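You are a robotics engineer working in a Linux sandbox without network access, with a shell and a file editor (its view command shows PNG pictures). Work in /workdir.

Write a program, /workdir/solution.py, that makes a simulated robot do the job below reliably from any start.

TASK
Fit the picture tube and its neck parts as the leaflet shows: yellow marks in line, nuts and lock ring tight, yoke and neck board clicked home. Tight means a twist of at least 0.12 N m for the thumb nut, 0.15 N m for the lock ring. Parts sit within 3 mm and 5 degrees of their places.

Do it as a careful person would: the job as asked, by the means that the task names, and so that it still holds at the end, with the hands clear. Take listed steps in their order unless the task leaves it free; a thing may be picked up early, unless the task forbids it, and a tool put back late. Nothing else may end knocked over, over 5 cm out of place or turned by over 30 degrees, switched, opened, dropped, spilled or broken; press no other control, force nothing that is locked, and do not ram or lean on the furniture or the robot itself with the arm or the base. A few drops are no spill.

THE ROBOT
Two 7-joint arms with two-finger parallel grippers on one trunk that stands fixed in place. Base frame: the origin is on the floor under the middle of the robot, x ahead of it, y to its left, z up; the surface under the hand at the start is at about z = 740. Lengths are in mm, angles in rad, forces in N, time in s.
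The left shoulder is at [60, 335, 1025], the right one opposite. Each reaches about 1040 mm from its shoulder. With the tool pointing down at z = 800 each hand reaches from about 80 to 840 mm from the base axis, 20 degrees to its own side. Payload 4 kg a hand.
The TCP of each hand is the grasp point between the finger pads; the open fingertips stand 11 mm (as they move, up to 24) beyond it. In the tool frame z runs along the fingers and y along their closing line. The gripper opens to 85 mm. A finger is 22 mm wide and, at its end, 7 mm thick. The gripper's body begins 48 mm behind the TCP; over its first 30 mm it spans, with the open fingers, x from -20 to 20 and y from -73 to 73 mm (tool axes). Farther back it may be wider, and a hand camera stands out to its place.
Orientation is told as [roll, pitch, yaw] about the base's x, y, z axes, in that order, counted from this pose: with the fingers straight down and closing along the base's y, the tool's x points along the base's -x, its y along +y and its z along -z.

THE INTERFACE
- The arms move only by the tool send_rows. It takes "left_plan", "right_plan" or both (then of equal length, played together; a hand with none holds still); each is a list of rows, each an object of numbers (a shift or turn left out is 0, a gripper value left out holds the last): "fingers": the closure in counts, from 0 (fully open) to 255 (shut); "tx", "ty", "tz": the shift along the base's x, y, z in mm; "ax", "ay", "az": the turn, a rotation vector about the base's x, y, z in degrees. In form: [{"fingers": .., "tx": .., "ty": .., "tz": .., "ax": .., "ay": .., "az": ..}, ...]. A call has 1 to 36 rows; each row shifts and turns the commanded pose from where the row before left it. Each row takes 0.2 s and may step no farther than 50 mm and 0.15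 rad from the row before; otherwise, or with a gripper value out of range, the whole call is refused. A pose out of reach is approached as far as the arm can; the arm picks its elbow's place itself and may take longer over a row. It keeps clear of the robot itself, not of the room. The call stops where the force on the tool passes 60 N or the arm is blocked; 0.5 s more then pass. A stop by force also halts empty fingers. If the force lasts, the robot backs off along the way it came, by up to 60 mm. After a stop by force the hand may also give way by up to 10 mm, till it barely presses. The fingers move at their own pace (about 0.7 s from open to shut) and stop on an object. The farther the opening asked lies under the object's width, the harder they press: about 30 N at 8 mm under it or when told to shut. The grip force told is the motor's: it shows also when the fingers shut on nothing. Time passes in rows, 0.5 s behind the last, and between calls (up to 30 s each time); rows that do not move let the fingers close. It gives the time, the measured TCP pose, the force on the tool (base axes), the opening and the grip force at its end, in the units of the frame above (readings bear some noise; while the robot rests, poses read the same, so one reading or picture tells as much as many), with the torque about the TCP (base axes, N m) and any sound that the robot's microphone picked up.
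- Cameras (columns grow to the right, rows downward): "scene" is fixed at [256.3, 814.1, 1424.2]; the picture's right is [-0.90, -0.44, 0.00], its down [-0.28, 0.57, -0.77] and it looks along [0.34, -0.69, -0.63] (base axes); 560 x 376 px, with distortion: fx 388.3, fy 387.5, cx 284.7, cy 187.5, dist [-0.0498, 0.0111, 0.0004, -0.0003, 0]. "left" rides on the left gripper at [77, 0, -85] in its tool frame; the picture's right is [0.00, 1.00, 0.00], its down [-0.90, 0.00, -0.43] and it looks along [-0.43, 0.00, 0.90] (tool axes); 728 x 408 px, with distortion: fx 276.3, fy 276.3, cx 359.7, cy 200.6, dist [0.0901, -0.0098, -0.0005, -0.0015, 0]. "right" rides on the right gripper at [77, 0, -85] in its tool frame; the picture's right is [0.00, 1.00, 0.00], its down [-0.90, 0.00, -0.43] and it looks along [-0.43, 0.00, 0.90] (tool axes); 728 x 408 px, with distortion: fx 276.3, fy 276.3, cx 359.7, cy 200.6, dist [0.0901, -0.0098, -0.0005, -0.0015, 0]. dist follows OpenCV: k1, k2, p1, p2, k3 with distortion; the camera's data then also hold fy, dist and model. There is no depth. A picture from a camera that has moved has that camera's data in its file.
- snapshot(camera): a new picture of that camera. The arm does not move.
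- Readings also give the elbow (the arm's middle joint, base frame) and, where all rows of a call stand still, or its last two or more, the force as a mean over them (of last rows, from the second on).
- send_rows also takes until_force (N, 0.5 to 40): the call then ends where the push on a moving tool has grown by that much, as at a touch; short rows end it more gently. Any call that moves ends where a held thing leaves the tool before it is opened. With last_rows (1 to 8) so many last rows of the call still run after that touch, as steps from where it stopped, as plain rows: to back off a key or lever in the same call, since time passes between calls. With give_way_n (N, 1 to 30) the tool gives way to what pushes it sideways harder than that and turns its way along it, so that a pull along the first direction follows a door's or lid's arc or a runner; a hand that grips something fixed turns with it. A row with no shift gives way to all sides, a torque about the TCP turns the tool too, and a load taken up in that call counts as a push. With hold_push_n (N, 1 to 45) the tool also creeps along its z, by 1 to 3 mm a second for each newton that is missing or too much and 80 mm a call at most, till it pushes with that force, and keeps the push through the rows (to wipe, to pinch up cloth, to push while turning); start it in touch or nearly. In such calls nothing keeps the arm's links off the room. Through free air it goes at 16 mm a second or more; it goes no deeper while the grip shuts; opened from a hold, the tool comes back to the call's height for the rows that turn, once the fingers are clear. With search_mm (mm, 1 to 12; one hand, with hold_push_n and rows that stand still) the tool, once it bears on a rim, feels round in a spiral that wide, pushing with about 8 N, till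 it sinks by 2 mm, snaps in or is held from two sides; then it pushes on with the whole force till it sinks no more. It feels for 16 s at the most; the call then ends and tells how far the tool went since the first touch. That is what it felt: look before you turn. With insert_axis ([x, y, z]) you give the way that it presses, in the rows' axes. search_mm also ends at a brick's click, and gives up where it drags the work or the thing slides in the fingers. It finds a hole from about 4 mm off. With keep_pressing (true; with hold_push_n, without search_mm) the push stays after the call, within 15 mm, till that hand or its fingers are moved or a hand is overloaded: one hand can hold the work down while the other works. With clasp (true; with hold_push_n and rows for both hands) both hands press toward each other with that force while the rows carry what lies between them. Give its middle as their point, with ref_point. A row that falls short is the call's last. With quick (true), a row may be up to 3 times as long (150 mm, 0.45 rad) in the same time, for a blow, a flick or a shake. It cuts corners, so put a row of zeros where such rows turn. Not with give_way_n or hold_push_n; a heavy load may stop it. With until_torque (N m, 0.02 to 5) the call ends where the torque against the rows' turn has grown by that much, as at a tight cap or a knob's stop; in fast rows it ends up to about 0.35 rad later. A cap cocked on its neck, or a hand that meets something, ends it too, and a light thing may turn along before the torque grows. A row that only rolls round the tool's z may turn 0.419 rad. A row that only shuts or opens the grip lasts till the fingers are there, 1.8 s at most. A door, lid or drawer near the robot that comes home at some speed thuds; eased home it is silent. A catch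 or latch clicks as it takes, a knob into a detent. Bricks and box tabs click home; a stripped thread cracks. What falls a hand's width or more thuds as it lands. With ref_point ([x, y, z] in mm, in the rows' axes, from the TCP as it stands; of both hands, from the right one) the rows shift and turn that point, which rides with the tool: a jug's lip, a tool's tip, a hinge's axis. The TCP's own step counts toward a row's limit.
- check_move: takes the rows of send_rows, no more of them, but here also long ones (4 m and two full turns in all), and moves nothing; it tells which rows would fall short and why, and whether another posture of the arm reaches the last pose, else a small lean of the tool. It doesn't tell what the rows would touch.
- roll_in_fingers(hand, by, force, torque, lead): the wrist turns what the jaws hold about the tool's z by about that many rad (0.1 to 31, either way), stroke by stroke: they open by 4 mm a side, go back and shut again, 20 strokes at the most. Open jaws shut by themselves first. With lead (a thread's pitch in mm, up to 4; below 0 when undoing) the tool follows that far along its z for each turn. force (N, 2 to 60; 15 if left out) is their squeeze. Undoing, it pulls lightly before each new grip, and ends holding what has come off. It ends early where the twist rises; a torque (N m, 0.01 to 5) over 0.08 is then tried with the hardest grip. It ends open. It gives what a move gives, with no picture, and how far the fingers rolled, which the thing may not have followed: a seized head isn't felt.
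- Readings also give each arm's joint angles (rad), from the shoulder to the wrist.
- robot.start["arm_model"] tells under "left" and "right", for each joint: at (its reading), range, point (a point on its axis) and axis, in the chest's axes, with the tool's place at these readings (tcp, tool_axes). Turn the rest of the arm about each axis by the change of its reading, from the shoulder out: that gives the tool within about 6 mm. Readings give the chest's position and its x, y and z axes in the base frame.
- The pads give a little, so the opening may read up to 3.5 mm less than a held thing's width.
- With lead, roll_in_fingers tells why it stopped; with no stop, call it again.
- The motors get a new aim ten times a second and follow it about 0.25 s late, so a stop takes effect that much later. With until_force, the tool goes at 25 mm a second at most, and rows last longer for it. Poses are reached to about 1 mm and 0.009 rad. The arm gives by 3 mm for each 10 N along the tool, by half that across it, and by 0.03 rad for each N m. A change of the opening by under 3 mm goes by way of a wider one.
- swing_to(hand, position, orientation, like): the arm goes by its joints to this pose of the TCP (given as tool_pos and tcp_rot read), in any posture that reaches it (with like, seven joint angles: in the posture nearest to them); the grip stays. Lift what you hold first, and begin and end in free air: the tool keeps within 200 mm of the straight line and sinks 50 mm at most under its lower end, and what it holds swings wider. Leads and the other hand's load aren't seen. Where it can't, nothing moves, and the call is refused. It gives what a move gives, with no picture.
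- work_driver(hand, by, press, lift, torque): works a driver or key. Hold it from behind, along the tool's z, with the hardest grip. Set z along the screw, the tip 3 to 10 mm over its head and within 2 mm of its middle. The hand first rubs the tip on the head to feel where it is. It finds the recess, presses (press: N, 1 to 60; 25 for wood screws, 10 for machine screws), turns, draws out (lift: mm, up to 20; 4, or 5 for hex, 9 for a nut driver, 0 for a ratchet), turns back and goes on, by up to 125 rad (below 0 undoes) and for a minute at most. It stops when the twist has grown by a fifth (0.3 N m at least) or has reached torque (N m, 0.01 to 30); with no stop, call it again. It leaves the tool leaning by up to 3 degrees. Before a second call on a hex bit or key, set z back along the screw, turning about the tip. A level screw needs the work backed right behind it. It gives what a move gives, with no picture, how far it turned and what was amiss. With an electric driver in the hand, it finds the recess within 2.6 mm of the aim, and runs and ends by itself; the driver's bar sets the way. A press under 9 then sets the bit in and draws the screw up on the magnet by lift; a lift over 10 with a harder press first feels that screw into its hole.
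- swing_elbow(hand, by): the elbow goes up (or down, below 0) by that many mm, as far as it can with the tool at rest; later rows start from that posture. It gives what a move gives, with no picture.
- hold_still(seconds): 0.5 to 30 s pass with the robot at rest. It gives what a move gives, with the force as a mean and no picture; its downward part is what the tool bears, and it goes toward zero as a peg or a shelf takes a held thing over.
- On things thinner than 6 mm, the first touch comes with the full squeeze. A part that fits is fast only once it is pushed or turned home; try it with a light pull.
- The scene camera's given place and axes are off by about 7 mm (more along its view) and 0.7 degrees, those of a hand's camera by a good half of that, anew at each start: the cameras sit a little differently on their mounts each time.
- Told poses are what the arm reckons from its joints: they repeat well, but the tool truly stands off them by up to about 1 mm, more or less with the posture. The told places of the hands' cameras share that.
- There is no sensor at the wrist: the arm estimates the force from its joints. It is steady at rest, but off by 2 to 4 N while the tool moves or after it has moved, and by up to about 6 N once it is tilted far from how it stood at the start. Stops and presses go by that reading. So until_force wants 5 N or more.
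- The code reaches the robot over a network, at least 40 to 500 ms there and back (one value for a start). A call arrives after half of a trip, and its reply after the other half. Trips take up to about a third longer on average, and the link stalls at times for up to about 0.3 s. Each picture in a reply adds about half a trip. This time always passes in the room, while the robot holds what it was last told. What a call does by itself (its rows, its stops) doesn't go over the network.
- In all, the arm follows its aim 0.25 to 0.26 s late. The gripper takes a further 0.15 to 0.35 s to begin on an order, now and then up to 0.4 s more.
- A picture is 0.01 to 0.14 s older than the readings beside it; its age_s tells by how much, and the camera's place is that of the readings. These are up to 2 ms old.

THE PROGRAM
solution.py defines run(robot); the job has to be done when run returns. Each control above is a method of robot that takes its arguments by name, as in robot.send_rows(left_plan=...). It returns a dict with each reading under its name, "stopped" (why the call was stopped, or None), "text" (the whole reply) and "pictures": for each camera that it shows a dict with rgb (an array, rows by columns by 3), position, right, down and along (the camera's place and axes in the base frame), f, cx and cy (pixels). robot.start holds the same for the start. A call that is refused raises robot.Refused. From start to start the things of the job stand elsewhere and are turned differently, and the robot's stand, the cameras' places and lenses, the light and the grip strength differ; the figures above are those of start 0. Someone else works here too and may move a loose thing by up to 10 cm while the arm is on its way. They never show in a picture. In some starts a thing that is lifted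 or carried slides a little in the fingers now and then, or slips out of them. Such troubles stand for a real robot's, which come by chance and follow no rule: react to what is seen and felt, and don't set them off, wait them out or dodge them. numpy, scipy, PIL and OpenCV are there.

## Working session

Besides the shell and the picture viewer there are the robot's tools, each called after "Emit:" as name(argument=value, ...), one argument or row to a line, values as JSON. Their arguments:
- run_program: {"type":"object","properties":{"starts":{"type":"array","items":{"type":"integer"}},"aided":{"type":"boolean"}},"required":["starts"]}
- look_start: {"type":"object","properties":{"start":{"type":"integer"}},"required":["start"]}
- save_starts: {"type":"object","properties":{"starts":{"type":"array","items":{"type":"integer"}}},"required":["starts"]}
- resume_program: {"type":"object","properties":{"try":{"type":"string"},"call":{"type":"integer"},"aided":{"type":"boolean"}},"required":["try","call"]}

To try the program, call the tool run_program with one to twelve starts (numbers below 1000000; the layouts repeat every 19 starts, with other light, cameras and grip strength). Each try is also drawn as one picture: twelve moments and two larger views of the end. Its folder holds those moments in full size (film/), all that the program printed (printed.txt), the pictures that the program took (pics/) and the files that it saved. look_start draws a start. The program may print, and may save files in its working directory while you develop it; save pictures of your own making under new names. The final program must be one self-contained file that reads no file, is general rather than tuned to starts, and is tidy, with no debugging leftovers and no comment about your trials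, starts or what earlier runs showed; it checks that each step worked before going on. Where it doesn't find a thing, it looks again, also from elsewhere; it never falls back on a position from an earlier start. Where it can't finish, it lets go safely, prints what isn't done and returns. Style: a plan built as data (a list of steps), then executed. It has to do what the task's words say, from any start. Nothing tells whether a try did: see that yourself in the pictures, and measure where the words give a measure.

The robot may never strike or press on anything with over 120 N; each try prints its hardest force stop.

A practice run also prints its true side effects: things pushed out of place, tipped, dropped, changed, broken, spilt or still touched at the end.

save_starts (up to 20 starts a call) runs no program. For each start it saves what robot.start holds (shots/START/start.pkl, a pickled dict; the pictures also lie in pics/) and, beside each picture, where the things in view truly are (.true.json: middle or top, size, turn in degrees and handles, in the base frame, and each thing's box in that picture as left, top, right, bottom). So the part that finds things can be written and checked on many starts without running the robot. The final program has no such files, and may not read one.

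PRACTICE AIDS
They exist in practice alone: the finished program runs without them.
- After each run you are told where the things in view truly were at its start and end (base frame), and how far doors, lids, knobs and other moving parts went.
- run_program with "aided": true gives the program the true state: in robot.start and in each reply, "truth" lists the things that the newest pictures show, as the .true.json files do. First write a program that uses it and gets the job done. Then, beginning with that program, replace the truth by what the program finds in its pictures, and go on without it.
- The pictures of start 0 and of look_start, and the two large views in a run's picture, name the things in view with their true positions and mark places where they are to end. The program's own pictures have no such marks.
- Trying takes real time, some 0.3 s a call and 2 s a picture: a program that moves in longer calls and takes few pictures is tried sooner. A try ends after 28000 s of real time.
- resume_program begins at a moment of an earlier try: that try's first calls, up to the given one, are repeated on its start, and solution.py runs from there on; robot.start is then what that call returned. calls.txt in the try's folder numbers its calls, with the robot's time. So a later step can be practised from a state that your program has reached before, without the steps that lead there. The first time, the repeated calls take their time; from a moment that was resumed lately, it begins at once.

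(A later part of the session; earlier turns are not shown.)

```bash
cd /workdir; cat src/e_hand.py src/f_bench.py
```

```text
# ------------------------------------------------------------------------------------------------------ hands

DOWN = frame(turn=(0, 180, 0))
UPPER_ARM, FOREARM, WRIST, REACH = 420.8, 314.3, 310.0, 724.0


class Setback(Exception):
    """Something went wrong that another attempt may put right."""


class Slip(Setback):
    """The held part has left the fingers."""


class Astray(Setback):
    """The front isn't where it was."""


def tool_pose(position, yaw, lean=(0, 0)):
    """Fingers down, turned by yaw, then leant by a level rotation vector."""
    return frame(position, (*lean, 0)) @ spin(yaw) @ DOWN


def lean_of(pose):
    """The level rotation vector that takes the vertical to the pose's z."""
    return unit(np.cross(UP, pose[:3, 2]))[:2] * tilt_of(pose)


def counts(gap):
    return float(np.interp(gap, (0, 8.4, 18.1, 32.2, 45.2, 58.2, 72.2, 85.3), (255, 230, 200, 160, 120, 80, 40, 0)))


@functools.lru_cache(maxsize=None)
def hull(gap):
    """Points that fill the hand, its camera and the wrist, in the tool frame."""
    bulk = [box((56, 107), (-28, 28), (-120, -73), ""), box((-63, 60), (-25, 25), (-145, -86), ""),
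            box((40, 80), (-48, 48), (-205, -140), ""), drum(50, (-260, -95), "")]
    return np.concatenate([np.r_[solid.corners, solid.filling(int(min(5 * solid.radius, 400)))]
                           for solid in gripper(gap).solids + bulk])


class Hand:
    """One arm with its gripper and camera. held is the part in its fingers, grip that part's pose in the tool frame."""

    def __init__(self, robot, side):
        self.robot, self.side = robot, side
        arm = robot.start["arm_model"][side]
        self.shoulder = np.add(arm["point"][1], robot.start["chest position"])
        self.outward = np.sign(self.shoulder[1])
        self.sense = np.sign(np.dot(arm["axis"][6], arm["tool_axes"][2]))
        self.eye, self.held, self.grip, self.clicked = Eye(), None, None, False
        self.note(robot.start)

    def note(self, reply):
        self.pose = frame(reply[self.side + "_tool_pos"])
        self.pose[:3, :3] = Rotation.from_euler("xyz", reply[self.side + "_tcp_rot"]).as_matrix() @ DOWN[:3, :3]
        self.gap = reply[self.side + "_finger_gap"]
        self.joints = np.array(reply[self.side + "_joint angles"])
        heard = " ".join(line for line in reply["text"].splitlines() if "heard" in line)
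        self.clicked |= "snap" in heard or "click" in heard

    def look(self):
        return View(self.eye, self.robot.snapshot(camera=self.side)["pictures"][self.side], self.gap)

    def wrist(self, poses):
        return poses[..., :3, 3] - WRIST * poses[..., :3, 2] - self.shoulder

    def heading(self, poses):
        """The tool's yaw against the arm's direction, 0 to 360; the wrist can't turn through 0."""
        return (yaw_of(poses @ DOWN) - bearing(self.wrist(poses))) % 360

    def facing(self, position, heading):
        return tool_pose(position, bearing(position - self.shoulder) + heading)

    def strain(self, poses):
        """How near these tool poses take the arm, elbow up, to its limits: 0 is at ease, over 1 is too much."""
        wrist, along = self.wrist(poses), poses[..., :3, 2]
        reach, side = np.linalg.norm(wrist, axis=-1), unit(np.cross(UP, wrist))
        bend = np.arccos(np.clip((reach ** 2 + FOREARM ** 2 - UPPER_ARM ** 2) / (2 * reach * FOREARM), -1, 1))[..., None]
        forearm = unit(wrist) * np.cos(bend) + np.cross(side, unit(wrist)) * np.sin(bend)
        hinge, pitch = unit(np.cross(forearm, along)), angle_between(forearm, along)
        twist = np.maximum(angle_between(hinge, -poses[..., :3, 1]), abs(self.heading(poses) - 180))
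        return np.max([0 * reach, (reach - 660) / (REACH - 660), (320 - reach) / 70, (pitch - 95) / 17,
                       np.minimum((35 - pitch) / 25, 0.9), (angle_between(hinge, side) - 45) / 50, (twist - 110) / 40], axis=0)

    def within_reach(self, pose, spare=6):
        """The pose, drawn level toward or away from the shoulder as far as the arm needs."""
        wrist = self.wrist(pose)
        out = np.linalg.norm(wrist[:2])
        most = np.sqrt((REACH - spare) ** 2 - wrist[2] ** 2)
        return shift(*wrist[:2] / out * (np.clip(out, min(spare * 8, 380), most) - out)) @ pose

    def way(self, goals, step, turn):
        """Poses from here through the goals, at most step and turn apart, without winding the wrist past its end."""
        poses = [self.pose]
        wound = 180 - self.sense * np.degrees(self.joints[6])
        heading = wound + wrap(self.heading(self.pose) - wound)
        for goal in goals:
            start = poses[-1]
            change = wrap(self.heading(goal) - heading)
            if abs(change) > 30:
                change = self.heading(goal) - heading
            twist = change + wrap(bearing(self.wrist(goal)) - bearing(self.wrist(start)))
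            first = np.r_[start[:3, 3], yaw_of(start @ DOWN), lean_of(start @ DOWN)]
            last = np.r_[goal[:3, 3], first[3] + twist, lean_of(goal @ DOWN)]
            count = max(np.linalg.norm((last - first)[:3]) / step, np.linalg.norm((last - first)[3:]) / turn, 0.5)
            poses += [tool_pose(at[:3], at[3], at[4:]) for at in np.linspace(first, last, int(np.ceil(count)) + 1)[1:]]
            heading += change
        return poses

    def send(self, rows, **options):
        """Plays rows; tells why they were stopped, if they were."""
        for first in range(0, len(rows), 36):
            reply = self.robot.send_rows(**{self.side + "_plan": rows[first:first + 36]}, **options)
            self.note(reply)
            if self.held and self.gap < self.held.grip.width - 4:
                raise Slip(f"the {self.held.kind.name} slipped from the fingers")
            if reply["stopped"]:
                return reply["stopped"]
        return None

    def near_enough(self, goal):
        """The goal, less a turn too small for the arm to follow; the held part's foot still gets to its place."""
        if apart(self.pose, goal)[1] > 0.6:
            return goal
        foot = self.grip[:3, 3] if self.held else (0, 0, 20)
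        return shift(*place(goal, foot) - place(self.pose, foot)) @ self.pose

    def move(self, *goals, step=45, turn=7.5, gap=None, **options):
        poses = self.way([self.near_enough(goal) for goal in goals], step, turn)
        fingers = {} if gap is None else {"fingers": counts(gap)}
        steps = [np.r_[b[:3, 3] - a[:3, 3], turn_of(b @ inverse(a))].tolist() for a, b in zip(poses, poses[1:])]
        return self.send([dict(zip(("tx", "ty", "tz", "ax", "ay", "az"), row), **fingers) for row in steps], **options)

    def settle(self, goal, within=0.5):
        """Makes small corrections until the hand stands at the goal."""
        for _ in range(3):
            distance, angle = apart(self.pose, self.near_enough(goal))
            if distance < within and angle < 0.6:
                return
            self.move(goal, step=15)
        distance, angle = apart(self.pose, goal)
        if distance > 2.5 or angle > 2.5:
            raise Setback(f"the {self.side} hand can't get to its place")

    def fingers(self, gap):
        self.send([{"fingers": counts(gap)}])

    def swing(self, goal):
        """Goes to a pose in free air by the joints, into the plain posture with the elbow up."""
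        like = [-self.sense * np.radians(bearing(self.wrist(goal))), 0.5, 0, 1.2, 0, 1.5,
                self.sense * np.radians(180 - self.heading(goal))]
        try:
            self.note(self.robot.swing_to(hand=self.side, position=goal[:3, 3].tolist(), like=np.array(like).tolist(),
                                          orientation=Rotation.from_matrix((goal @ DOWN)[:3, :3]).as_euler("xyz").tolist()))
        except self.robot.Refused:
            self.move(goal)


# ------------------------------------------------------------------------------------------------------ bench

# How a kind of part is held: the heights of the fingertips on it, its width there, the opening for coming and going,
# the opening asked for to squeeze it, the turns and leans of the tool on it, and the turn that shows its mark.
Grip = namedtuple("Grip", "heights width opening squeeze turns leans showing")
ANY_TURN = range(0, 360, 15)
RING_GRIP = Grip((0, 1.2), 41.3, 56, 33, [a + b for a in (0, 180) for b in range(-36, 37, 12)], (0, 8, 15), 180)
GRIPS = {
    "front": Grip((9,), 2.5, 16, 0, (0, 180), (0, -15, 15), None),
    "tube": Grip((126,), 22.4, 50, 0, ANY_TURN, (0, 8, 16, 24), 90),
    "nut": Grip((9,), 16, 34, 0, ANY_TURN, (0, 12, 24, 35, 55), None),
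    "yoke": Grip((46,), 27.5, 50, 0, ANY_TURN, (0, 8, 16, 24), 90),
    "purple ring": RING_GRIP, "white ring": RING_GRIP, "green ring": RING_GRIP,
    "lock ring": Grip((3.5,), 38.7, 56, 0, ANY_TURN, (0, 8, 15), None),
    "neck board": Grip((16, 18.5), 17.7, 34, 0, (90, 270), (0, 8, 15, 24), 90),
}
Move = namedtuple("Move", "hand grasp goal")
GRID = np.dstack(np.meshgrid(np.arange(250, 880, 5.0), np.arange(-500, 500, 5.0), [TABLE]))


def cells(points):
    """The rows and columns of GRID under these points."""
    return tuple(np.clip(np.rint((points - GRID[0, 0])[:, 1::-1] / 5), 0, np.array(GRID.shape[:2]) - 1).astype(int).T)


def grasp_pose(grip, height, turn, lean):
    """The tool's pose in the frame of the part that it holds."""
    return shift(z=height) @ spin(turn) @ frame(turn=(0, lean, 0)) @ DOWN @ shift(z=-finger_tip(grip.width))


@functools.lru_cache(maxsize=None)
def grasps(name):
    """All the ways to hold a kind of part, and what speaks against each."""
    grip = GRIPS[name]
    ways = list(itertools.product(grip.heights, grip.turns, {lean * sign for lean in grip.leans for sign in (1, -1)}))
    costs = [0.3 * (height - grip.heights[0]) + 0.04 * abs(lean)
             + (0 if grip.showing is None else (wrap(turn - grip.showing) / 180) ** 2) for height, turn, lean in ways]
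    return np.array([grasp_pose(grip, *way) for way in ways]), np.array(costs)


class Thing:
    """A part: where it is, the views that tell so, the grasps that have failed on it and the tries to pick it up."""

    def __init__(self, name, pose):
        self.kind, self.grip = KINDS[name], GRIPS[name]
        self.pose, self.views, self.shunned, self.tries = pose, [], [], 0
        self.fitted = name == "front"

    @property
    def middle(self):
        return place(self.pose, self.kind.model.middle)

    @property
    def corners(self):
        return place(self.pose, self.kind.model.corners)


class Bench:
    """What is known of the bench and the things on it, and how the hands get about among them."""

    def __init__(self, robot):
        self.hands = [Hand(robot, "right"), Hand(robot, "left")]
        self.active, self.things, self.overview = self.hands[0], [], []
        self.missed, self.reserved = np.array([550.0, 0.0, TABLE]), np.zeros((0, 3))

    def resting(self, *without):
        return [thing for thing in self.things if thing not in without and all(thing is not hand.held for hand in self.hands)]

    def scene(self, *without):
        """The (model, pose) pairs of all things, at rest or in a hand."""
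        for hand in self.hands:
            if hand.held:
                hand.held.pose = hand.pose @ hand.grip
        return [(thing.kind.model, thing.pose) for thing in self.things if thing not in without]

    def fitted(self, *names):
        return [thing for thing in self.things if thing.fitted and (not names or thing.kind.name in names)]

    @property
    def front(self):
        return self.fitted("front")[0]

    def move_work(self, change):
        for thing in self.fitted():
            thing.pose = change @ thing.pose

    # ------------------------------------------------------------------------------------------- getting about

    def room(self, points, floor, without=()):
        """The least distance from the points to a floor, to the things at rest and to the leaflet behind them all."""
        least, back = points[:, 2].min() - floor, 715
        for thing in self.resting(*without):
            near = points[np.linalg.norm(points - thing.middle, axis=1) < thing.kind.model.radius + 20]
            if len(near):
                least = min(least, thing.kind.model.distance(thing.pose, near).min())
        for thing in self.things:
            if abs(thing.middle[1] - points[:, 1].mean()) < 250:
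                back = max(back, thing.corners[:, 0].max() + 30)
        return min(least, (back + 0.45 * (points[:, 2] - TABLE) - points[:, 0]).min())

    def travel(self, hand, goal, gap=None):
        """Takes a hand to the goal: up no farther than the things on the way demand, across and down."""
        if gap is None and max(apart(hand.pose, goal)) < 4:
            return
        body = np.r_[hull(round(hand.gap)), hull(round(gap or hand.gap))[::2]]
        if hand.held:
            model = hand.held.kind.model
            body = np.r_[body, place(hand.grip, np.r_[model.corners, model.targets])]
        lowest = max(hand.pose[2, 3], goal[2, 3])
        for height in np.arange(lowest, max(lowest + 1, 1120), 15):
            corners = [hand.within_reach(shift(z=height - pose[2, 3]) @ pose, 0) for pose in (hand.pose, goal)]
            across = [pose for pose in hand.way(corners, 25, 12) if pose[2, 3] > height - 0.01]
            if all(self.room(place(pose, body), TABLE + 25) > 10 for pose in across):
                break
        corners = [corner for corner, end in zip(corners, (hand.pose, goal)) if apart(corner, end)[0] > 1]
        if hand.move(*corners, goal, step=30 if hand.held else 45, gap=gap):
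            raise Setback(f"the {hand.side} hand was stopped on its way")
        if apart(hand.pose, goal)[0] > 5:
            hand.settle(goal, 3)

    def park(self, hand):
        rest = hand.facing(np.array([470, 500 * hand.outward, 1080]), 180 - 110 * hand.outward)
        if apart(hand.pose, rest)[0] > 20:
            self.travel(hand, rest)
        if max(abs(hand.joints[[2, 4]])) > 0.8:
            hand.swing(rest)

    def take(self, hand):
        """Makes room for this hand."""
        if self.active is not hand:
            self.park(self.active)
        self.active = hand
        return hand

    # ------------------------------------------------------------------------------------------------- looking

    def survey(self, wanted):
        """Looks the bench over, sets both cameras right on the front, and finds the wanted parts."""
        for hand in self.hands:
            hand.move(shift(z=1100 - hand.pose[2, 3]) @ hand.pose)
        for hand in self.hands:
            hand.swing(tool_pose((540, 420 * hand.outward, 1080), 90 * hand.outward))
        for hand in self.hands:
            views = []
            for y in (420, 250, 85):
                self.take(hand).move(tool_pose((540, y * hand.outward, 1080), 90 * hand.outward), gap=85)
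                views.append(hand.look())
            hand.eye.balance(views)
            self.overview += views
        if not any(self.spot("front", [view]) for view in sorted(self.overview, key=lambda view: abs(view.camera[1, 3]))):
            self.seek("front", lowest=1080)
        for hand in reversed(self.hands):
            above, views = np.r_[self.front.middle[:2], 1000], []
            for heading, gap in ((120, 30), (0, 55), (-120, 85)):
                pose = hand.within_reach(hand.facing(above, 180 - heading * hand.outward), 35)
                self.take(hand).move(pose, gap=gap)
                views.append(hand.look())
            self.front.pose = calibrate(hand.eye, views + [view for view in self.overview if view.eye is hand.eye][2:3],
                                        self.front.pose)
            self.overview += views
        for name in sorted(set(wanted), key=lambda name: -KINDS[name].model.radius):
            self.spot(name, self.overview, wanted.count(name))

    def spot(self, name, views, wanted=1, area=BENCH):
        """Adds the parts of a kind that the views show and that weren't known yet."""
        new = [Thing(name, found.pose) for found in search(KINDS[name], views, self.scene(), wanted, area)[:wanted]]
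        for thing in new:
            thing.views = showing(views, thing.middle, self.scene())
        self.things += new
        return new

    def seek(self, name, lowest=1020):
        """Looks for a part from many places, beginning where a part was last missed."""
        places = [self.missed[:2]] * 2 + sorted(itertools.product((420, 640), range(-450, 451, 180)),
                                                key=lambda at: np.linalg.norm(at - self.missed[:2])) * 2
        views = []
        for index, (x, y) in enumerate(places):
            hand = max(self.hands, key=lambda hand: y * hand.outward + 60 * (hand is self.active))
            heading = (90, 270)[(index + index // 14) % 2]
            self.travel(self.take(hand), hand.within_reach(hand.facing(np.array([x, y, lowest]), heading), 45), gap=85)
            views = [hand.look()] + views[:2]
            found = self.spot(name, views)
            if found:
                return found[0]
        raise Setback(f"no {name} was found")

    def loose(self, name):
        """A loose part of a kind: of those that have given least trouble, the one nearest to the front."""
        known = [thing for thing in self.things if thing.kind.name == name and not thing.fitted]
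        known.sort(key=lambda thing: (thing.tries, np.linalg.norm(thing.middle - self.front.middle)))
        return known[0] if known else self.seek(name)

    def forget(self, thing):
        self.missed = thing.middle
        self.things.remove(thing)

    def sight(self, thing, hand):
        """Takes a close look at a loose part and brings its pose up to date; tells whether it was seen."""
        kind, view, others = thing.kind, hand.look(), self.scene(thing)
        steps = np.array(list(itertools.product(*[(-4, -2, 0, 2, 4)] * 2, *[[0]] * 4)))
        if Pattern(kind, thing.pose, [view], others).best(steps)[0] > 0.7:
            near = [old for old in thing.views if old not in self.overview and old.eye is hand.eye]
            thing.views = [view] + (near[:1] or thing.views[:2])
            slack = (4, 4, 3, kind.lean / 2, kind.lean / 2, 6)
            found = max(refine(kind, thing.pose, thing.views, others, slack), match(kind, thing.middle, thing.views, others),
                        key=lambda found: found.score)
            if found.score > LIKELY + 0.05:
                thing.pose = at_rest(kind, found, thing.views, others)
                return True
        found = search(kind, [view], others, area=[(centre - 140, centre + 140) for centre in thing.middle[:2]])
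        if found:
            thing.pose, thing.views = found[0].pose, [view]
        return bool(found)

    def viewpoint(self, hand, thing, tool):
        """A pose from which the camera sees a part well, and from another side than when the hand is about to grip it."""
        above = np.r_[thing.middle[:2], thing.corners[:, 2].max() + (60 if thing.kind.name == "tube" else 100)]
        poses = np.array([hand.within_reach(hand.facing(above, heading), 40) for heading in range(40, 321, 20)])
        cost = hand.strain(poses) + abs(angle_between(poses[:, :3, 0], tool[:3, 0]) - 50) / 100
        if thing.kind.name in ("tube", "yoke"):
            cost += (angle_between(poses[:, :3, 0], -thing.pose[:3, 1]) / 50) ** 2
        pose = poses[cost.argmin()]
        while self.room(place(pose, hull(thing.grip.opening)), TABLE) < 15 and pose[2, 3] < 1080:
            pose = hand.within_reach(shift(z=20) @ pose, 40)
        return pose

    def check_work(self, view, guides):
        """Brings the pose of the front, and of all that is fitted to it, up to date from the guiding parts in a view."""
        guides = self.fitted(*guides)
        for reaches in ((4, 3, 2, 2), (10, 8, 6, 4, 3, 2, 2)):
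            self.move_work(shift(*self.front.pose[:2, 3], TABLE) @ spin(yaw_of(self.front.pose)) @ inverse(self.front.pose))
            seen = fit([(thing.kind.model, thing.pose) for thing in guides], np.eye(4), [view], (5, 5, 0.5, 0.25, 0.25, 3),
                       self.scene(*guides), reaches, shift(*guides[0].middle))
            if seen.edges > 0.55 and seen.count > 40:
                self.move_work(seen.pose)
                return
        raise Astray("the front isn't where it was")

    def find_work(self, hand):
        """Looks for the front anew, from above."""
        for heading in (90, 270, 180):
            self.travel(hand, hand.within_reach(hand.facing(np.r_[self.front.middle[:2], 1090], heading), 35))
            found = search(self.front.kind, [hand.look()], self.scene(*self.fitted()))
            if found:
                self.move_work(found[0].pose @ inverse(self.front.pose))
                return

    def check_held(self, hand, view):
        """Brings the pose of the part in the fingers up to date, where the view shows it well enough."""
        thing = hand.held
        others, kind = self.scene(thing), thing.kind
        pivot = shift(*place(hand.pose, (0, 0, 20)))
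        across = hand.pose[:3, 1]
        sideways = unit(np.cross(across, thing.pose[:3, 2]))
        pivot[:3, :3] = np.c_[sideways, across, np.cross(sideways, across)]
        turning = 3 if kind.marked else 0.01
        found = refine(kind, thing.pose, [view], others, (2, 0.4, 0.7, 0.5, 1.5, turning), pivot=pivot)
        if found.score < SURE:
            pose = thing.pose
            for share in (1, 0.5):
                pose = Pattern(kind, pose, [view], others, pivot).climb(share * np.array([4, 0.2, 5, 0.3, 8, 2 * turning]))
            slid = refine(kind, pose, [view], others, (3, 0.4, 3, 0.5, 4, turning), pivot=pivot)
            found = slid if slid.score > found.score + 0.05 else found
        if found.score > 0.45:
            hand.grip = inverse(hand.pose) @ found.pose

    def bare(self, views, without=()):
        """For each place of GRID: how far it is from anything but bare bench and the things left out."""
        votes = 0
        for view in views:
            pixels = view.project(GRID)
            votes = votes + view.shows(pixels) * (view.like("bench", pixels) - 0.4)
        free = cv2.medianBlur((votes > 0.3).astype(np.uint8), 3) > 0
        beyond = abs(place(inverse(self.front.pose), GRID) - FRONT.middle) - np.ptp(FRONT.corners, axis=0) / 2
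        free[beyond[..., :2].max(axis=2) < 20] = self.front in without
        for thing in self.resting(*self.fitted()):
            radius = thing.kind.model.radius + 12 * (thing in without)
            free[np.linalg.norm((GRID - thing.middle)[..., :2], axis=2) < radius] = thing in without
        free[cells(self.reserved)] = False
        return 5 * cv2.distanceTransform(free.astype(np.uint8), cv2.DIST_L2, 5)

    # ------------------------------------------------------------------------------------------------ planning

    def plan(self, thing, goals, hover):
        """The easiest way for one hand to grip a part and bring it to one of the goals, from hover above it; or None."""
        if not goals:
            return None
        holder = [hand for hand in self.hands if hand.held is thing]
        holds, against = (inverse(holder[0].grip)[None], np.zeros(1)) if holder else grasps(thing.kind.name)
        starts, ends = thing.pose @ holds, np.array(goals)[:, None] @ holds
        for failed in [] if holder else thing.shunned:
            against = against + 2 * (angle_between(starts[:, :3, 1], failed[:3, 1]) < 25)
        options = []
        for hand in holder or self.hands:
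            first, last = (np.maximum(hand.strain(poses), hand.strain(shift(z=lift) @ poses))
                           for poses, lift in ((starts, 35), (ends, hover)))
            first = first * (not holder)
            cost = (against + first ** 2 + last ** 2 + abs(hand.heading(starts) - hand.heading(ends)) / 500
                    + 0.3 * (hand is not self.active) + 0.002 * np.arange(len(goals))[:, None])
            options += [(cost[goal, hold], goal, hold, hand) for goal, hold in np.argwhere((first < 1) & (last < 1))]
        body = hull(thing.grip.opening)
        tips = hull(round(thing.grip.width))
        tips = tips[tips[:, 2] > 15]
        floor = TABLE + np.clip(foot_height(thing.kind.model, thing.pose), 0, 9)

        @functools.lru_cache(maxsize=None)
        def room(pose, floor):
            pose = np.reshape(pose, (4, 4))
            spare = place(pose, tips)[:, 2].min() - floor
            return self.room(place(pose, body), floor - 10) if spare > 0.5 else spare

        choices = []
        for cost, goal, hold, hand in sorted(options, key=lambda option: option[0]):
            least = 10 if holder else room(tuple(starts[hold].round(2).flat), floor)
            if least > 1.5:
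                arriving = room(tuple((shift(z=1.5) @ ends[goal, hold]).round(2).flat), TABLE + 1.5)
                if arriving > 1.5:
                    choices.append((cost + 0.1 * max(0, 7 - least) + 0.05 * max(0, 7 - arriving),
                                    Move(hand, holds[hold], goals[goal])))
            if len(choices) == 30:
                break
        return min(choices, key=lambda choice: choice[0])[1] if choices else None
```

```bash
cd /workdir; cat src/a_geometry.py src/b_models.py; cat dev/hook.py
```

```text
"""Fits the picture tube and its neck parts into the television front, as the leaflet shows.

Every part has a small model of coloured convex solids. The hand cameras find a part by its colours and fit the
model's outline to the pictures; the same solids keep the hands clear. PLAN, at the end, lists the steps.
Lengths are in mm, angles in degrees, poses are 4 x 4 matrices in the base frame.
"""
import contextlib
import functools
import itertools
from collections import namedtuple

import cv2
import numpy as np
from scipy.spatial.transform import Rotation

TABLE = 740.0
UP = np.array([0.0, 0.0, 1.0])


# ---------------------------------------------------------------------------------------------------- poses

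def frame(position=(0, 0, 0), turn=(0, 0, 0)):
    """The pose with this position and this rotation vector."""
    pose = np.eye(4)
    pose[:3, :3] = Rotation.from_rotvec(turn, degrees=True).as_matrix()
    pose[:3, 3] = position
    return pose


def shift(x=0.0, y=0.0, z=0.0):
    return frame((x, y, z))


def spin(angle):
    return frame(turn=(0, 0, angle))


def inverse(pose):
    return np.linalg.inv(pose)


def place(pose, points):
    return np.asarray(points, float) @ pose[:3, :3].T + pose[:3, 3]


def turn_of(pose):
    return Rotation.from_matrix(pose[:3, :3]).as_rotvec(degrees=True)


def yaw_of(pose):
    """The turn about the vertical that is left once the pose's z is set upright."""
    return np.degrees(np.arctan2(pose[..., 1, 0] - pose[..., 0, 1], pose[..., 0, 0] + pose[..., 1, 1]))


def tilt_of(pose):
    return angle_between(pose[..., :3, 2], UP)


def wrap(angle):
    return (angle + 180.0) % 360.0 - 180.0


def bearing(vectors):
    return np.degrees(np.arctan2(np.asarray(vectors)[..., 1], np.asarray(vectors)[..., 0]))


def angle_between(a, b):
    return np.degrees(np.arccos(np.clip((a * b).sum(axis=-1), -1, 1)))


def unit(vectors):
    return vectors / (np.linalg.norm(vectors, axis=-1, keepdims=True) + 1e-12)


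def apart(a, b):
    """The distance and the angle between two poses."""
    return np.linalg.norm(a[:3, 3] - b[:3, 3]), np.linalg.norm(turn_of(inverse(a) @ b))


# --------------------------------------------------------------------------------------------------- solids

def circle(radius, z, x=0.0, y=0.0):
    angles = np.linspace(0, 2 * np.pi, int(np.clip(radius * 2.5, 16, 40)), endpoint=False)
    return np.c_[x + radius * np.cos(angles), y + radius * np.sin(angles), np.full(len(angles), float(z))]


def oblong(half_x, half_y, corner, z):
    """A rectangle with round corners."""
    points = [(sx * (half_x - corner) + corner * np.cos(a), sy * (half_y - corner) + corner * np.sin(a), z)
              for k, (sx, sy) in enumerate(((1, 1), (-1, 1), (-1, -1), (1, -1)))
              for a in np.radians(90 * k + np.linspace(0, 90, 8))]
    return np.array(points)


class Solid:
    """A convex body between two level outlines, the upper over the lower; bore is a Solid cut out of it."""

    def __init__(self, low, high, colour, bore=None, at=np.eye(4), traced=True):
        self.colour, self.bore, self.traced = colour, bore, traced
        low, high = place(at, low), place(at, high)
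        after = np.roll(np.arange(len(low)), -1)
        sides = unit(np.cross(high[after] - low, high - low[after]))
        cap = np.tile(at[:3, 2], (len(low), 1))
        self.corners = np.r_[low, high]
        self.normals = np.r_[sides, -cap[:1], cap[:1]]
        self.offsets = (self.corners @ self.normals.T).max(axis=0)
        self.middle = self.corners.mean(axis=0)
        self.radius = np.linalg.norm(self.corners - self.middle, axis=1).max()
        self.edges = [(low, low[after], sides, -cap), (high, high[after], sides, cap),
                      (low[after], high[after], sides, sides[after])]
        if bore is not None:
            self.edges += [(start, end, -side, face) for start, end, side, face in bore.edges[:2]]

    def span(self, origin, rays, faces=slice(None)):
        """How far along each ray it enters and leaves."""
        slope = rays @ self.normals[faces].T
        reach = (self.offsets[faces] - self.normals[faces] @ origin) / np.where(abs(slope) < 1e-9, 1e-9, slope)
        return np.where(slope <= -1e-9, reach, 0).max(axis=1), np.where(slope > -1e-9, reach, np.inf).min(axis=1)

    def hit(self, origin, rays):
        """How far along each unit ray it is met, or infinity."""
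        depth = np.full(len(rays), np.inf)
        near = np.linalg.norm(np.cross(rays, self.middle - origin), axis=1) < self.radius
        if near.any():
            enter, leave = self.span(origin, rays[near])
            if self.bore is not None:
                first, last = self.bore.span(origin, rays[near], slice(-2))
                enter = np.where((first <= enter) & (enter < last), last, enter)
            depth[near] = np.where(enter < leave, enter, np.inf)
        return depth

    def filling(self, count):
        """Points spread through the solid."""
        low, high = np.split(self.corners, 2)
        around, up, out = (np.arange(1, count + 1)[:, None] * (0.8192, 0.6710, 0.5497) % 1).T
        index, part = np.divmod(around * len(low), 1)
        rim = [ring[index.astype(int)] * (1 - part[:, None]) + np.roll(ring, -1, 0)[index.astype(int)] * part[:, None]
               for ring in (low, high)]
        hollow = 0 if self.bore is None else self.bore.radius / self.radius
        out = 0.95 * np.sqrt(hollow + (1 - hollow) * out)[:, None]
        low, high = (ring.mean(axis=0) + (edge - ring.mean(axis=0)) * out for ring, edge in zip((low, high), rim))
        return low + (high - low) * (0.05 + 0.9 * up[:, None])

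    def distance(self, points):
        """A lower bound of each point's distance; below 0 inside."""
        return (points @ self.normals.T - self.offsets).max(axis=1)


def box(xs, ys, zs, colour, **more):
    outline = [(xs[0], ys[0]), (xs[1], ys[0]), (xs[1], ys[1]), (xs[0], ys[1])]
    return Solid(*[np.c_[outline, [z] * 4] for z in zs], colour, **more)


def drum(radius, zs, colour, top=None, bore=None, x=0.0, y=0.0, **more):
    low = circle(radius, zs[0], x, y)
    high = np.c_[(low[:, :2] - (x, y)) * (top or radius) / radius + (x, y), low[:, 2] * 0 + zs[1]]
    hole = drum(bore, zs, colour, x=x, y=y, **more) if bore else None
    return Solid(low, high, colour, hole, **more)


class Model:
    """A thing made of solids, with points along their edges, `pitch` apart."""

    def __init__(self, solids, pitch=1.5):
        self.solids = solids
        self.colours = np.array([solid.colour for solid in solids] + [""])
        self.corners = np.concatenate([solid.corners for solid in solids])
        self.middle = (self.corners.min(axis=0) + self.corners.max(axis=0)) / 2
        self.radius = np.linalg.norm(self.corners - self.middle, axis=1).max()
        samples = []
        for index, solid in enumerate(solids):
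            for start, end, face, other in (e for edges in solid.edges for e in zip(*edges) if solid.traced):
                count = max(1, int(np.linalg.norm(end - start) / pitch))
                samples += [np.r_[start + (end - start) * (k + 0.5) / count, unit(end - start), face, other, index]
                            for k in range(count)]
        samples = np.reshape(samples, (-1, 13))
        self.points, self.tangents, self.faces, self.others = np.split(samples[:, :12], 4, axis=1)
        self.owners = samples[:, 12].astype(int)
        spread = np.arange(0, len(samples), 1 + len(samples) // 120)
        outward = (1.5 + self.radius / 45) * unit(self.faces + self.others)[spread]
        self.targets = np.concatenate([solid.filling(max(8, 100 // len(solids))) for solid in solids]
                                      + [self.points[spread] + side * outward for side in (-1, 1.5)])

    def cast(self, pose, origin, rays):
        """For each ray from origin: the index of the first solid it meets (or -1), and how far off."""
        origin, rays = place(inverse(pose), origin), rays @ pose[:3, :3]
        if not (np.linalg.norm(np.cross(rays, self.middle - origin), axis=1) < self.radius).any():
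            return np.full(len(rays), -1), np.full(len(rays), np.inf)
        depths = np.array([solid.hit(origin, rays) for solid in self.solids])
        depth = depths.min(axis=0)
        return np.where(np.isfinite(depth), depths.argmin(axis=0), -1), depth

    def distance(self, pose, points):
        points = place(inverse(pose), points)
        return np.min([solid.distance(points) for solid in self.solids], axis=0)


# ---------------------------------------------------------------------------------------------------- models

# The bounds of hue, saturation and brightness (the grey bench has 1); a colour may have several sets.
COLOURS = {
    "red": [((-3, 15), (0.33, 2), (0.2, 9))],
    "copper": [((12, 28), (0.42, 2), (0.2, 9))],
    "brown": [((19, 36), (0.3, 2), (0.3, 9))],
    "brass": [((32, 45), (0.28, 2), (0.2, 9)), ((32, 70), (0.17, 0.55), (1.2, 9))],
    "mirror": [((24, 45), (0.28, 2), (0.2, 9)), ((32, 70), (0.17, 0.55), (1.2, 9)), ((9, 45), (0.66, 2), (0.2, 9))],
    "glare": [((32, 45), (0.28, 2), (0.2, 9)), ((32, 70), (0.17, 2), (1.2, 9)), (None, (-1, 2), (1.45, 9))],
    "yellow": [((40, 62), (0.42, 2), (0.55, 9))],
    "green": [((114, 154), (0.26, 2), (0.4, 9))],
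    "purple": [((252, 292), (0.26, 2), (0.4, 9))],
    "glass": [((75, 190), (0.025, 0.17), (0.35, 1.3))],
    "white": [(None, (-1, 0.2), (1.15, 9))],
    "ivory": [(None, (-1, 0.3), (0.6, 9))],
    "metal": [(None, (-1, 0.22), (0.5, 9))],
    "black": [(None, (-1, 0.24), (-1, 0.62))],
    "pitch": [(None, (-1, 0.3), (-1, 0.4))],
    "dull": [(None, (-1, 0.2), (0.15, 1.05))],
    "bench": [(None, (-1, 0.12), (0.6, 1.24))],
    "hole": [(None, (-1, 2), (-1, 0.7))],
}
BENCH_LIKE = ("ivory", "metal", "dull")
STUDS = [(80, 64), (-80, -64), (80, -64), (-80, 64)]


def front_model():
    (back, ahead), side, wall, floor = (-100, 149.7), 81.85, 19.7, 3.9
    solids = [box((122 - 17, 143), (-62, -16), (floor, 5.5), "brown", traced=False),
              drum(22, (floor, 13), "metal", top=13, x=122, y=28, traced=False),
              drum(12, (13, 21), "black", x=122, y=28, traced=False),
              box((-12, 12), (-side, -61.9), (floor, floor + 0.3), "yellow"),
              box((-12, 12), (-side - 0.3, -side + 2.8), (7.8, wall + 0.3), "yellow")]
    for xs, ys, top in (((back, ahead), (-side, 2.5 - side), wall), ((back, ahead), (side - 2.5, side), wall),
                        ((back, back + 2.5), (-side, side), wall), ((ahead - 2.5, ahead), (-side, side), wall),
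                        ((back, ahead), (-side, -42.4), floor), ((back, ahead), (42.4, side), floor),
                        ((back, -55.25), (-side, side), floor), ((55.25, ahead), (-side, side), floor)):
        solids.append(box(xs, ys, (0, top), "red"))
    for x, y in STUDS:
        solids += [drum(7, (floor, 26.5), "red", x=x, y=y), drum(2.45, (26.5, 37.2), "metal", x=x, y=y),
                   drum(2.45, (37.2, 39.2), "metal", top=1.5, x=x, y=y)]
    return Model(solids, 3)


def tube_model():
    solids = [Solid(oblong(63.5, 50.7, 18.2, 0), oblong(64.5, 51.7, 18.2, 11.9), "glass", traced=False),
              Solid(oblong(65.3, 52.5, 19, 11.9), oblong(65.3, 52.5, 19, 27.5), "metal"),
              Solid(oblong(64.5, 51.7, 18.2, 27.5), oblong(61.95, 49.4, 19.8, 37.8), "glass"),
              Solid(oblong(61.95, 49.4, 19.8, 37.8), oblong(50, 41.9, 26, 56), "black"),
              Solid(oblong(50, 41.9, 26, 56), oblong(26.05, 26.05, 26.04, 77.7), "black"),
              drum(26.04, (77.7, 103.1), "glass", top=11.8), drum(11, (103.1, 176), "clear", traced=False),
              drum(6, (176, 184), "clear", traced=False), drum(4.4, (184, 184.4), "ivory"),
              box((-12, 12), (-52.8, -51.7), (12.4, 27), "yellow"),
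              box((-13, 13), (-8.04, 8.04), (-0.5, 0.2), "yellow", at=frame((0, -46.17, 47), (69.7, 0, 0)))]
    for x, y in STUDS:
        at = shift(x, y) @ spin(bearing((x, 1.128 * y)))
        solids += [drum(8.8, (21.1, 22.7), "metal", bore=3.75, at=at),
                   box((-32, -5), (-6.8, 6.8), (21.1, 22.7), "metal", at=at)]
    return Model(solids, 2.5)


def ring_model(colour):
    """A magnet ring; the sides of a white one lie in shade and are of no use to the eye."""
    layers = [((0, 3.9), "clear"), ((3.9, 4), colour)] if colour == "white" else [((0, 4), colour)]
    return Model([solid for zs, tone in layers for solid in (
        drum(21.04, zs, tone, bore=14.6, traced=tone == colour),
        box((19, 29.9), (-3.74, 3.74), zs, tone, traced=tone == colour))], 1.2)


FRONT, TUBE = front_model(), tube_model()
NUT = Model([drum(6.74, (0, 7.7), "mirror"), drum(8.15, (7.7, 17.7), "mirror"), drum(8.15, (17.7, 17.9), "glare"),
             drum(2.6, (-0.05, 17.95), "hole")], 1)
YOKE = Model([drum(29.06, (0, 8.5), "ivory"), drum(28.4, (8.5, 24.9), "copper", top=22.7),
              drum(22.66, (24.9, 36.1), "black"), drum(14, (36.1, 73.6), "ivory", bore=11.6),
              box((-10.8, 10.8), (-28.9, -18), (20.3, 33.8), "yellow")])
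LOCK = Model([drum(20.2, (0, 11.6), "pitch", bore=14.55), drum(20.2, (11.6, 11.8), "dull", bore=14.55)], 1.2)
BOARD = Model([drum(13, (0, 11.6), "ivory"), box((-25, 25), (-25, 25), (11.6, 13.2), "brown"),
               box((-8.85, 8.85), (-9.9, 11.9), (13.2, 27.7), "ivory"),
               box((-10.95, 10.95), (-24, -16.3), (13.2, 20.9), "yellow")])


def finger_tip(gap):
    """How far the fingertips stand beyond the TCP at this opening."""
    return 24.3 - 57.15 + np.sqrt(57.15 ** 2 - (gap / 2 - 6.2) ** 2)


def slab(outline, span, colour, at, **more):
    return Solid(*[np.c_[outline, [z] * len(outline)] for z in span], colour, at=at, **more)


@functools.lru_cache(maxsize=None)
def gripper(gap):
    """The fingers, their links, the gripper's body and the camera, in the tool frame."""
    half, tip = gap / 2 + 0.13, finger_tip(gap)
    elbow = np.array([55.4, -63.5]) + np.array([6.7, -23.8]) * (gap / 85) ** 0.9
    pad = [(-10.9, tip - 37.3), (10.9, tip - 37.3), (10.9, tip - 3), (8.9, tip), (-8.9, tip), (-10.9, tip - 3)]
    inner = [(half + 2, tip - 37), (8, -72), (20, -82), (half + 17, tip - 46), (half + 12, tip - 37)]
    outer = [(half + 7, tip - 36), (half + 7, tip - 50), elbow + (-6, -6), elbow + (6, -4), (half + 32, tip - 47)]
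    solids = []
    for side in (spin(0), spin(180)):
        across, along = side @ frame(turn=(90, 0, 0)), side @ spin(90) @ frame(turn=(90, 0, 0))
        solids += [slab(pad, (-half - 1.65, -half), "black", across), slab(pad, (-half - 6.75, -half - 1.65), "metal", across),
                   slab([(half + 6.75, tip - 5), (half + 6.75, tip - 40), (half + 16, tip - 40), (half + 11, tip - 5)],
                        (-7.5, 7.5), "black", along, traced=False),
                   slab(inner, (-19.5, 19.5), "black", along, traced=False),
                   slab(outer, (-13.5, 13.5), "black", along, traced=False)]
    return Model(solids + [box((-20, 20), (-38, 38), (-100, -48), "black", traced=False)], 1)
# ---- development hook
import pickle, time, traceback
np.set_printoptions(suppress=True, precision=1, linewidth=250)
_L = {'f': None, 'n': 0, 't': 0.0, 'truth': None}
def log(*a):
    if _L['f'] is None: _L['f'] = open('log.txt', 'w')
    print(*a, file=_L['f'], flush=True)
_TN={'front':'television front','tube':'picture tube','nut':'thumb nut','yoke':'deflection yoke','lock ring':'lock ring','neck board':'neck board',**{c+' ring':c+' magnet ring' for c in('purple','white','green')}}
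def _vs(thing, pose=None):
    pose = thing.pose if pose is None else pose
    m = place(pose, thing.kind.model.middle); s = '%s %s y%.1f t%.1f' % (thing.kind.name, m, yaw_of(pose), tilt_of(pose))
    T = _L['truth']
    if T:
        tt = [t for t in (T['things'] if isinstance(T, dict) else T) if t['name'] == _TN[thing.kind.name]]
        if tt:
            t = min(tt, key=lambda t: np.linalg.norm(m - t['centre']))
            s += ' | err %s dy%.0f truetilt %s foot %s' % (m - t['centre'], wrap(yaw_of(pose) - t['yaw']) * thing.kind.marked, t['tilt'], t['foot_top_z'][0])
    return s
class Proxy:
    def __init__(self, robot):
        self.r, self.start, self.Refused = robot, robot.start, robot.Refused
    def __getattr__(self, name):
        def call(**kw):
            try: r = getattr(self.r, name)(**kw)
            except self.Refused as e:
                log('   REFUSED', name, str(e)[:300]); raise
            _L['n'] += 1; _L['t'] = r.get('time', _L['t'])
            if 'truth' in r and name == 'snapshot': _L['truth'] = r['truth']
            if name == 'snapshot':
                r['pictures'][kw['camera']]['n'] = _L['n']; return r
            side = kw.get('hand') or ('left' if 'left_plan' in kw else 'right')
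            rows = kw.get(side + '_plan', [])
            tot = np.array([sum(x.get(k, 0) for x in rows) for k in ('tx', 'ty', 'tz', 'ax', 'ay', 'az')])
            f = [x['fingers'] for x in rows if 'fingers' in x]
            extra = [l[:160] for l in r['text'].split('\n') if l.strip() and not l.startswith(('left_', 'right_', 'time', 'chest', 'truth', 'left joints', 'right joints', 'stopped in'))]
            log('   #%d %.1f %s %s n%d %s%s %s -> %s %s F%s T%s g%.1f/%.0f q%s %s %s' % (_L['n'], _L['t'], name[:5], side[0], len(rows), tot, ' f%d' % f[-1] if f else '',
                {k: v for k, v in kw.items() if k.startswith(('until', 'hold', 'search'))} or '', np.array(r[side + '_tool_pos']), np.degrees(r[side + '_tcp_rot']), np.array(r[side + '_force']),
                r[side + '_wrist_torque'], r[side + '_finger_gap'], r[side + '_grip_force'], np.degrees(r[side + '_joint angles']).round().astype(int), 'STOP ' + r['stopped'][:75] if r['stopped'] else '', extra or ''))
            return r
        return call
_vinit = View.__init__
def _vi(self, eye, picture, gap):
    _vinit(self, eye, picture, gap); self.n = picture.get('n', 0)
View.__init__ = _vi
def _state(job):
    ix = lambda t: job.things.index(t) if t in job.things else None
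    vd = lambda v: (v.n, 'right' if v.eye is job.hands[0].eye else 'left', v.gap)
    return dict(n=_L['n'], things=[(t.kind.name, t.pose.copy(), t.fitted, [vd(v) for v in t.views], list(t.shunned)) for t in job.things],
                hands=[dict(pose=h.pose, gap=h.gap, joints=h.joints, mount=h.eye.mount, grey=h.eye.grey, held=ix(h.held), grip=h.grip, shoulder=h.shoulder, sense=h.sense) for h in job.hands],
                active=job.hands.index(job.active), overview=[vd(v) for v in job.overview], seated={k: ix(v) for k, v in job.seated.items()})
_S = []
def _keep(job, tag, **more):
    _S.append(dict(_state(job), tag=tag, **more))
def _wrap(name, before=None, after=None):
    inner = getattr(Job, name)
    def outer(self, *a, **k):
        t0 = time.process_time(); memo = before(self, *a, **k) if before else None
        try: r = inner(self, *a, **k)
        except Setback as e:
            log('  ', name, 'SETBACK', e, '@%d' % _L['n'], _refs(), _last['fit'][1:]); raise
        if after: log('  ', name, after(self, memo, r, *a, **k), 'cpu%.1f' % (time.process_time() - t0))
        return r
    setattr(Job, name, outer)
_last = {}
_fit, _refine = fit, refine
def fit(*a, **k):
    _last['fit'] = r = _fit(*a, **k); return r
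def refine(*a, **k):
    r = _refine(*a, **k); _last.setdefault('ref', []).append('%.2f(c%.2f e%.2f)' % r[1:]); return r
def _refs(): return ' '.join(_last.pop('ref', [])[-4:])
def _b(tag):
    def before(job, *a, **k):
        _last.pop('ref', None); _keep(job, tag, args=[job.things.index(x) if isinstance(x, Thing) else x if isinstance(x, (list, str)) else x.n if isinstance(x, View) else None for x in a])
        return _S[-1]
    return before
_wrap('sight', _b('sight'), lambda j, m, r, thing, hand: '%s@%d %s moved %s %s' % ('' if r else 'NOTSEEN ', _L['n'], _vs(thing), np.array(apart(m['things'][m['args'][0]][1], thing.pose)), _refs()))
def _held(j, m, r, hand, view):
    j.scene(); old = hand.pose @ m['hands'][m['active']]['grip']; th = hand.held
    return '@%d %s change %s %s %s' % (view.n, _vs(th), (th.pose - old)[:3, 3], turn_of(th.pose @ inverse(old)), _refs())
_wrap('check_held', _b('held'), _held)
def _work(j, m, r, view, guides):
    ch = j.front.pose @ inverse(m['things'][j.things.index(j.front)][1]); g = j.fitted(*guides)[0]
    at = g.pose[:3, 3] + (0, 0, 150 * (g is not j.front))
    return '@%d %s change %s %s e%.2f n%d' % (view.n, _vs(g), place(ch, at) - at, turn_of(ch), *_last['fit'][1:])
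_wrap('check_work', _b('work'), _work)
def _seat(j, m, r, hand, th, seat):
    return '@%d %s %s off %s turned %.1f' % (_L['n'], _vs(th), _refs(), np.array(apart(th.pose, _last['fit'].pose)), r)
_wrap('check_seated', _b('seated'), _seat)
_wrap('survey', None, lambda j, m, r, w: '\n' + '\n'.join('      ' + _vs(t) for t in j.things) + '\n      ' + str([(h.eye.grey, (inverse(MOUNT) @ h.eye.mount)[:3, 3], turn_of(inverse(MOUNT) @ h.eye.mount)) for h in j.hands]))
_wrap('choose', None, lambda j, m, r, th, seat: r[0] and '%s direct=%s lean %.0f heading %.0f>%.0f strain %.2f %.2f' % (r[0].hand.side, r[1], tilt_of(r[0].grasp @ DOWN), r[0].hand.heading(th.pose @ r[0].grasp), r[0].hand.heading(r[0].goal @ r[0].grasp), r[0].hand.strain(th.pose @ r[0].grasp), r[0].hand.strain(r[0].goal @ r[0].grasp)))
for _n in ('grasp', 'put', 'set_down', 'seek', 'slide', 'screw', 'find_work', 'straighten'):
    _wrap(_n, lambda j, *a, _n=_n, **k: log('  ', _n))
_perform = Job.perform
def _perf(self, step, *a, **k):
    log('STEP', step.label, step.action.__name__, '#%d t%.0f' % (_L['n'], _L['t'])); _keep(self, 'step', step=[s is step for s in PLAN].index(True))
    try: ok = _perform(self, step, *a, **k)
    finally: pickle.dump(_S, open('states.pkl', 'wb'))
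    return ok
Job.perform = _perf
_run = run
def run(robot):
    try: _run(Proxy(robot))
    except Exception:
        log(traceback.format_exc()); print(traceback.format_exc()[-600:])
    finally:
        pickle.dump(_S, open('states.pkl', 'wb')); print('calls', _L['n'], 'time', _L['t'], 'cpu %.0f' % time.process_time())
```

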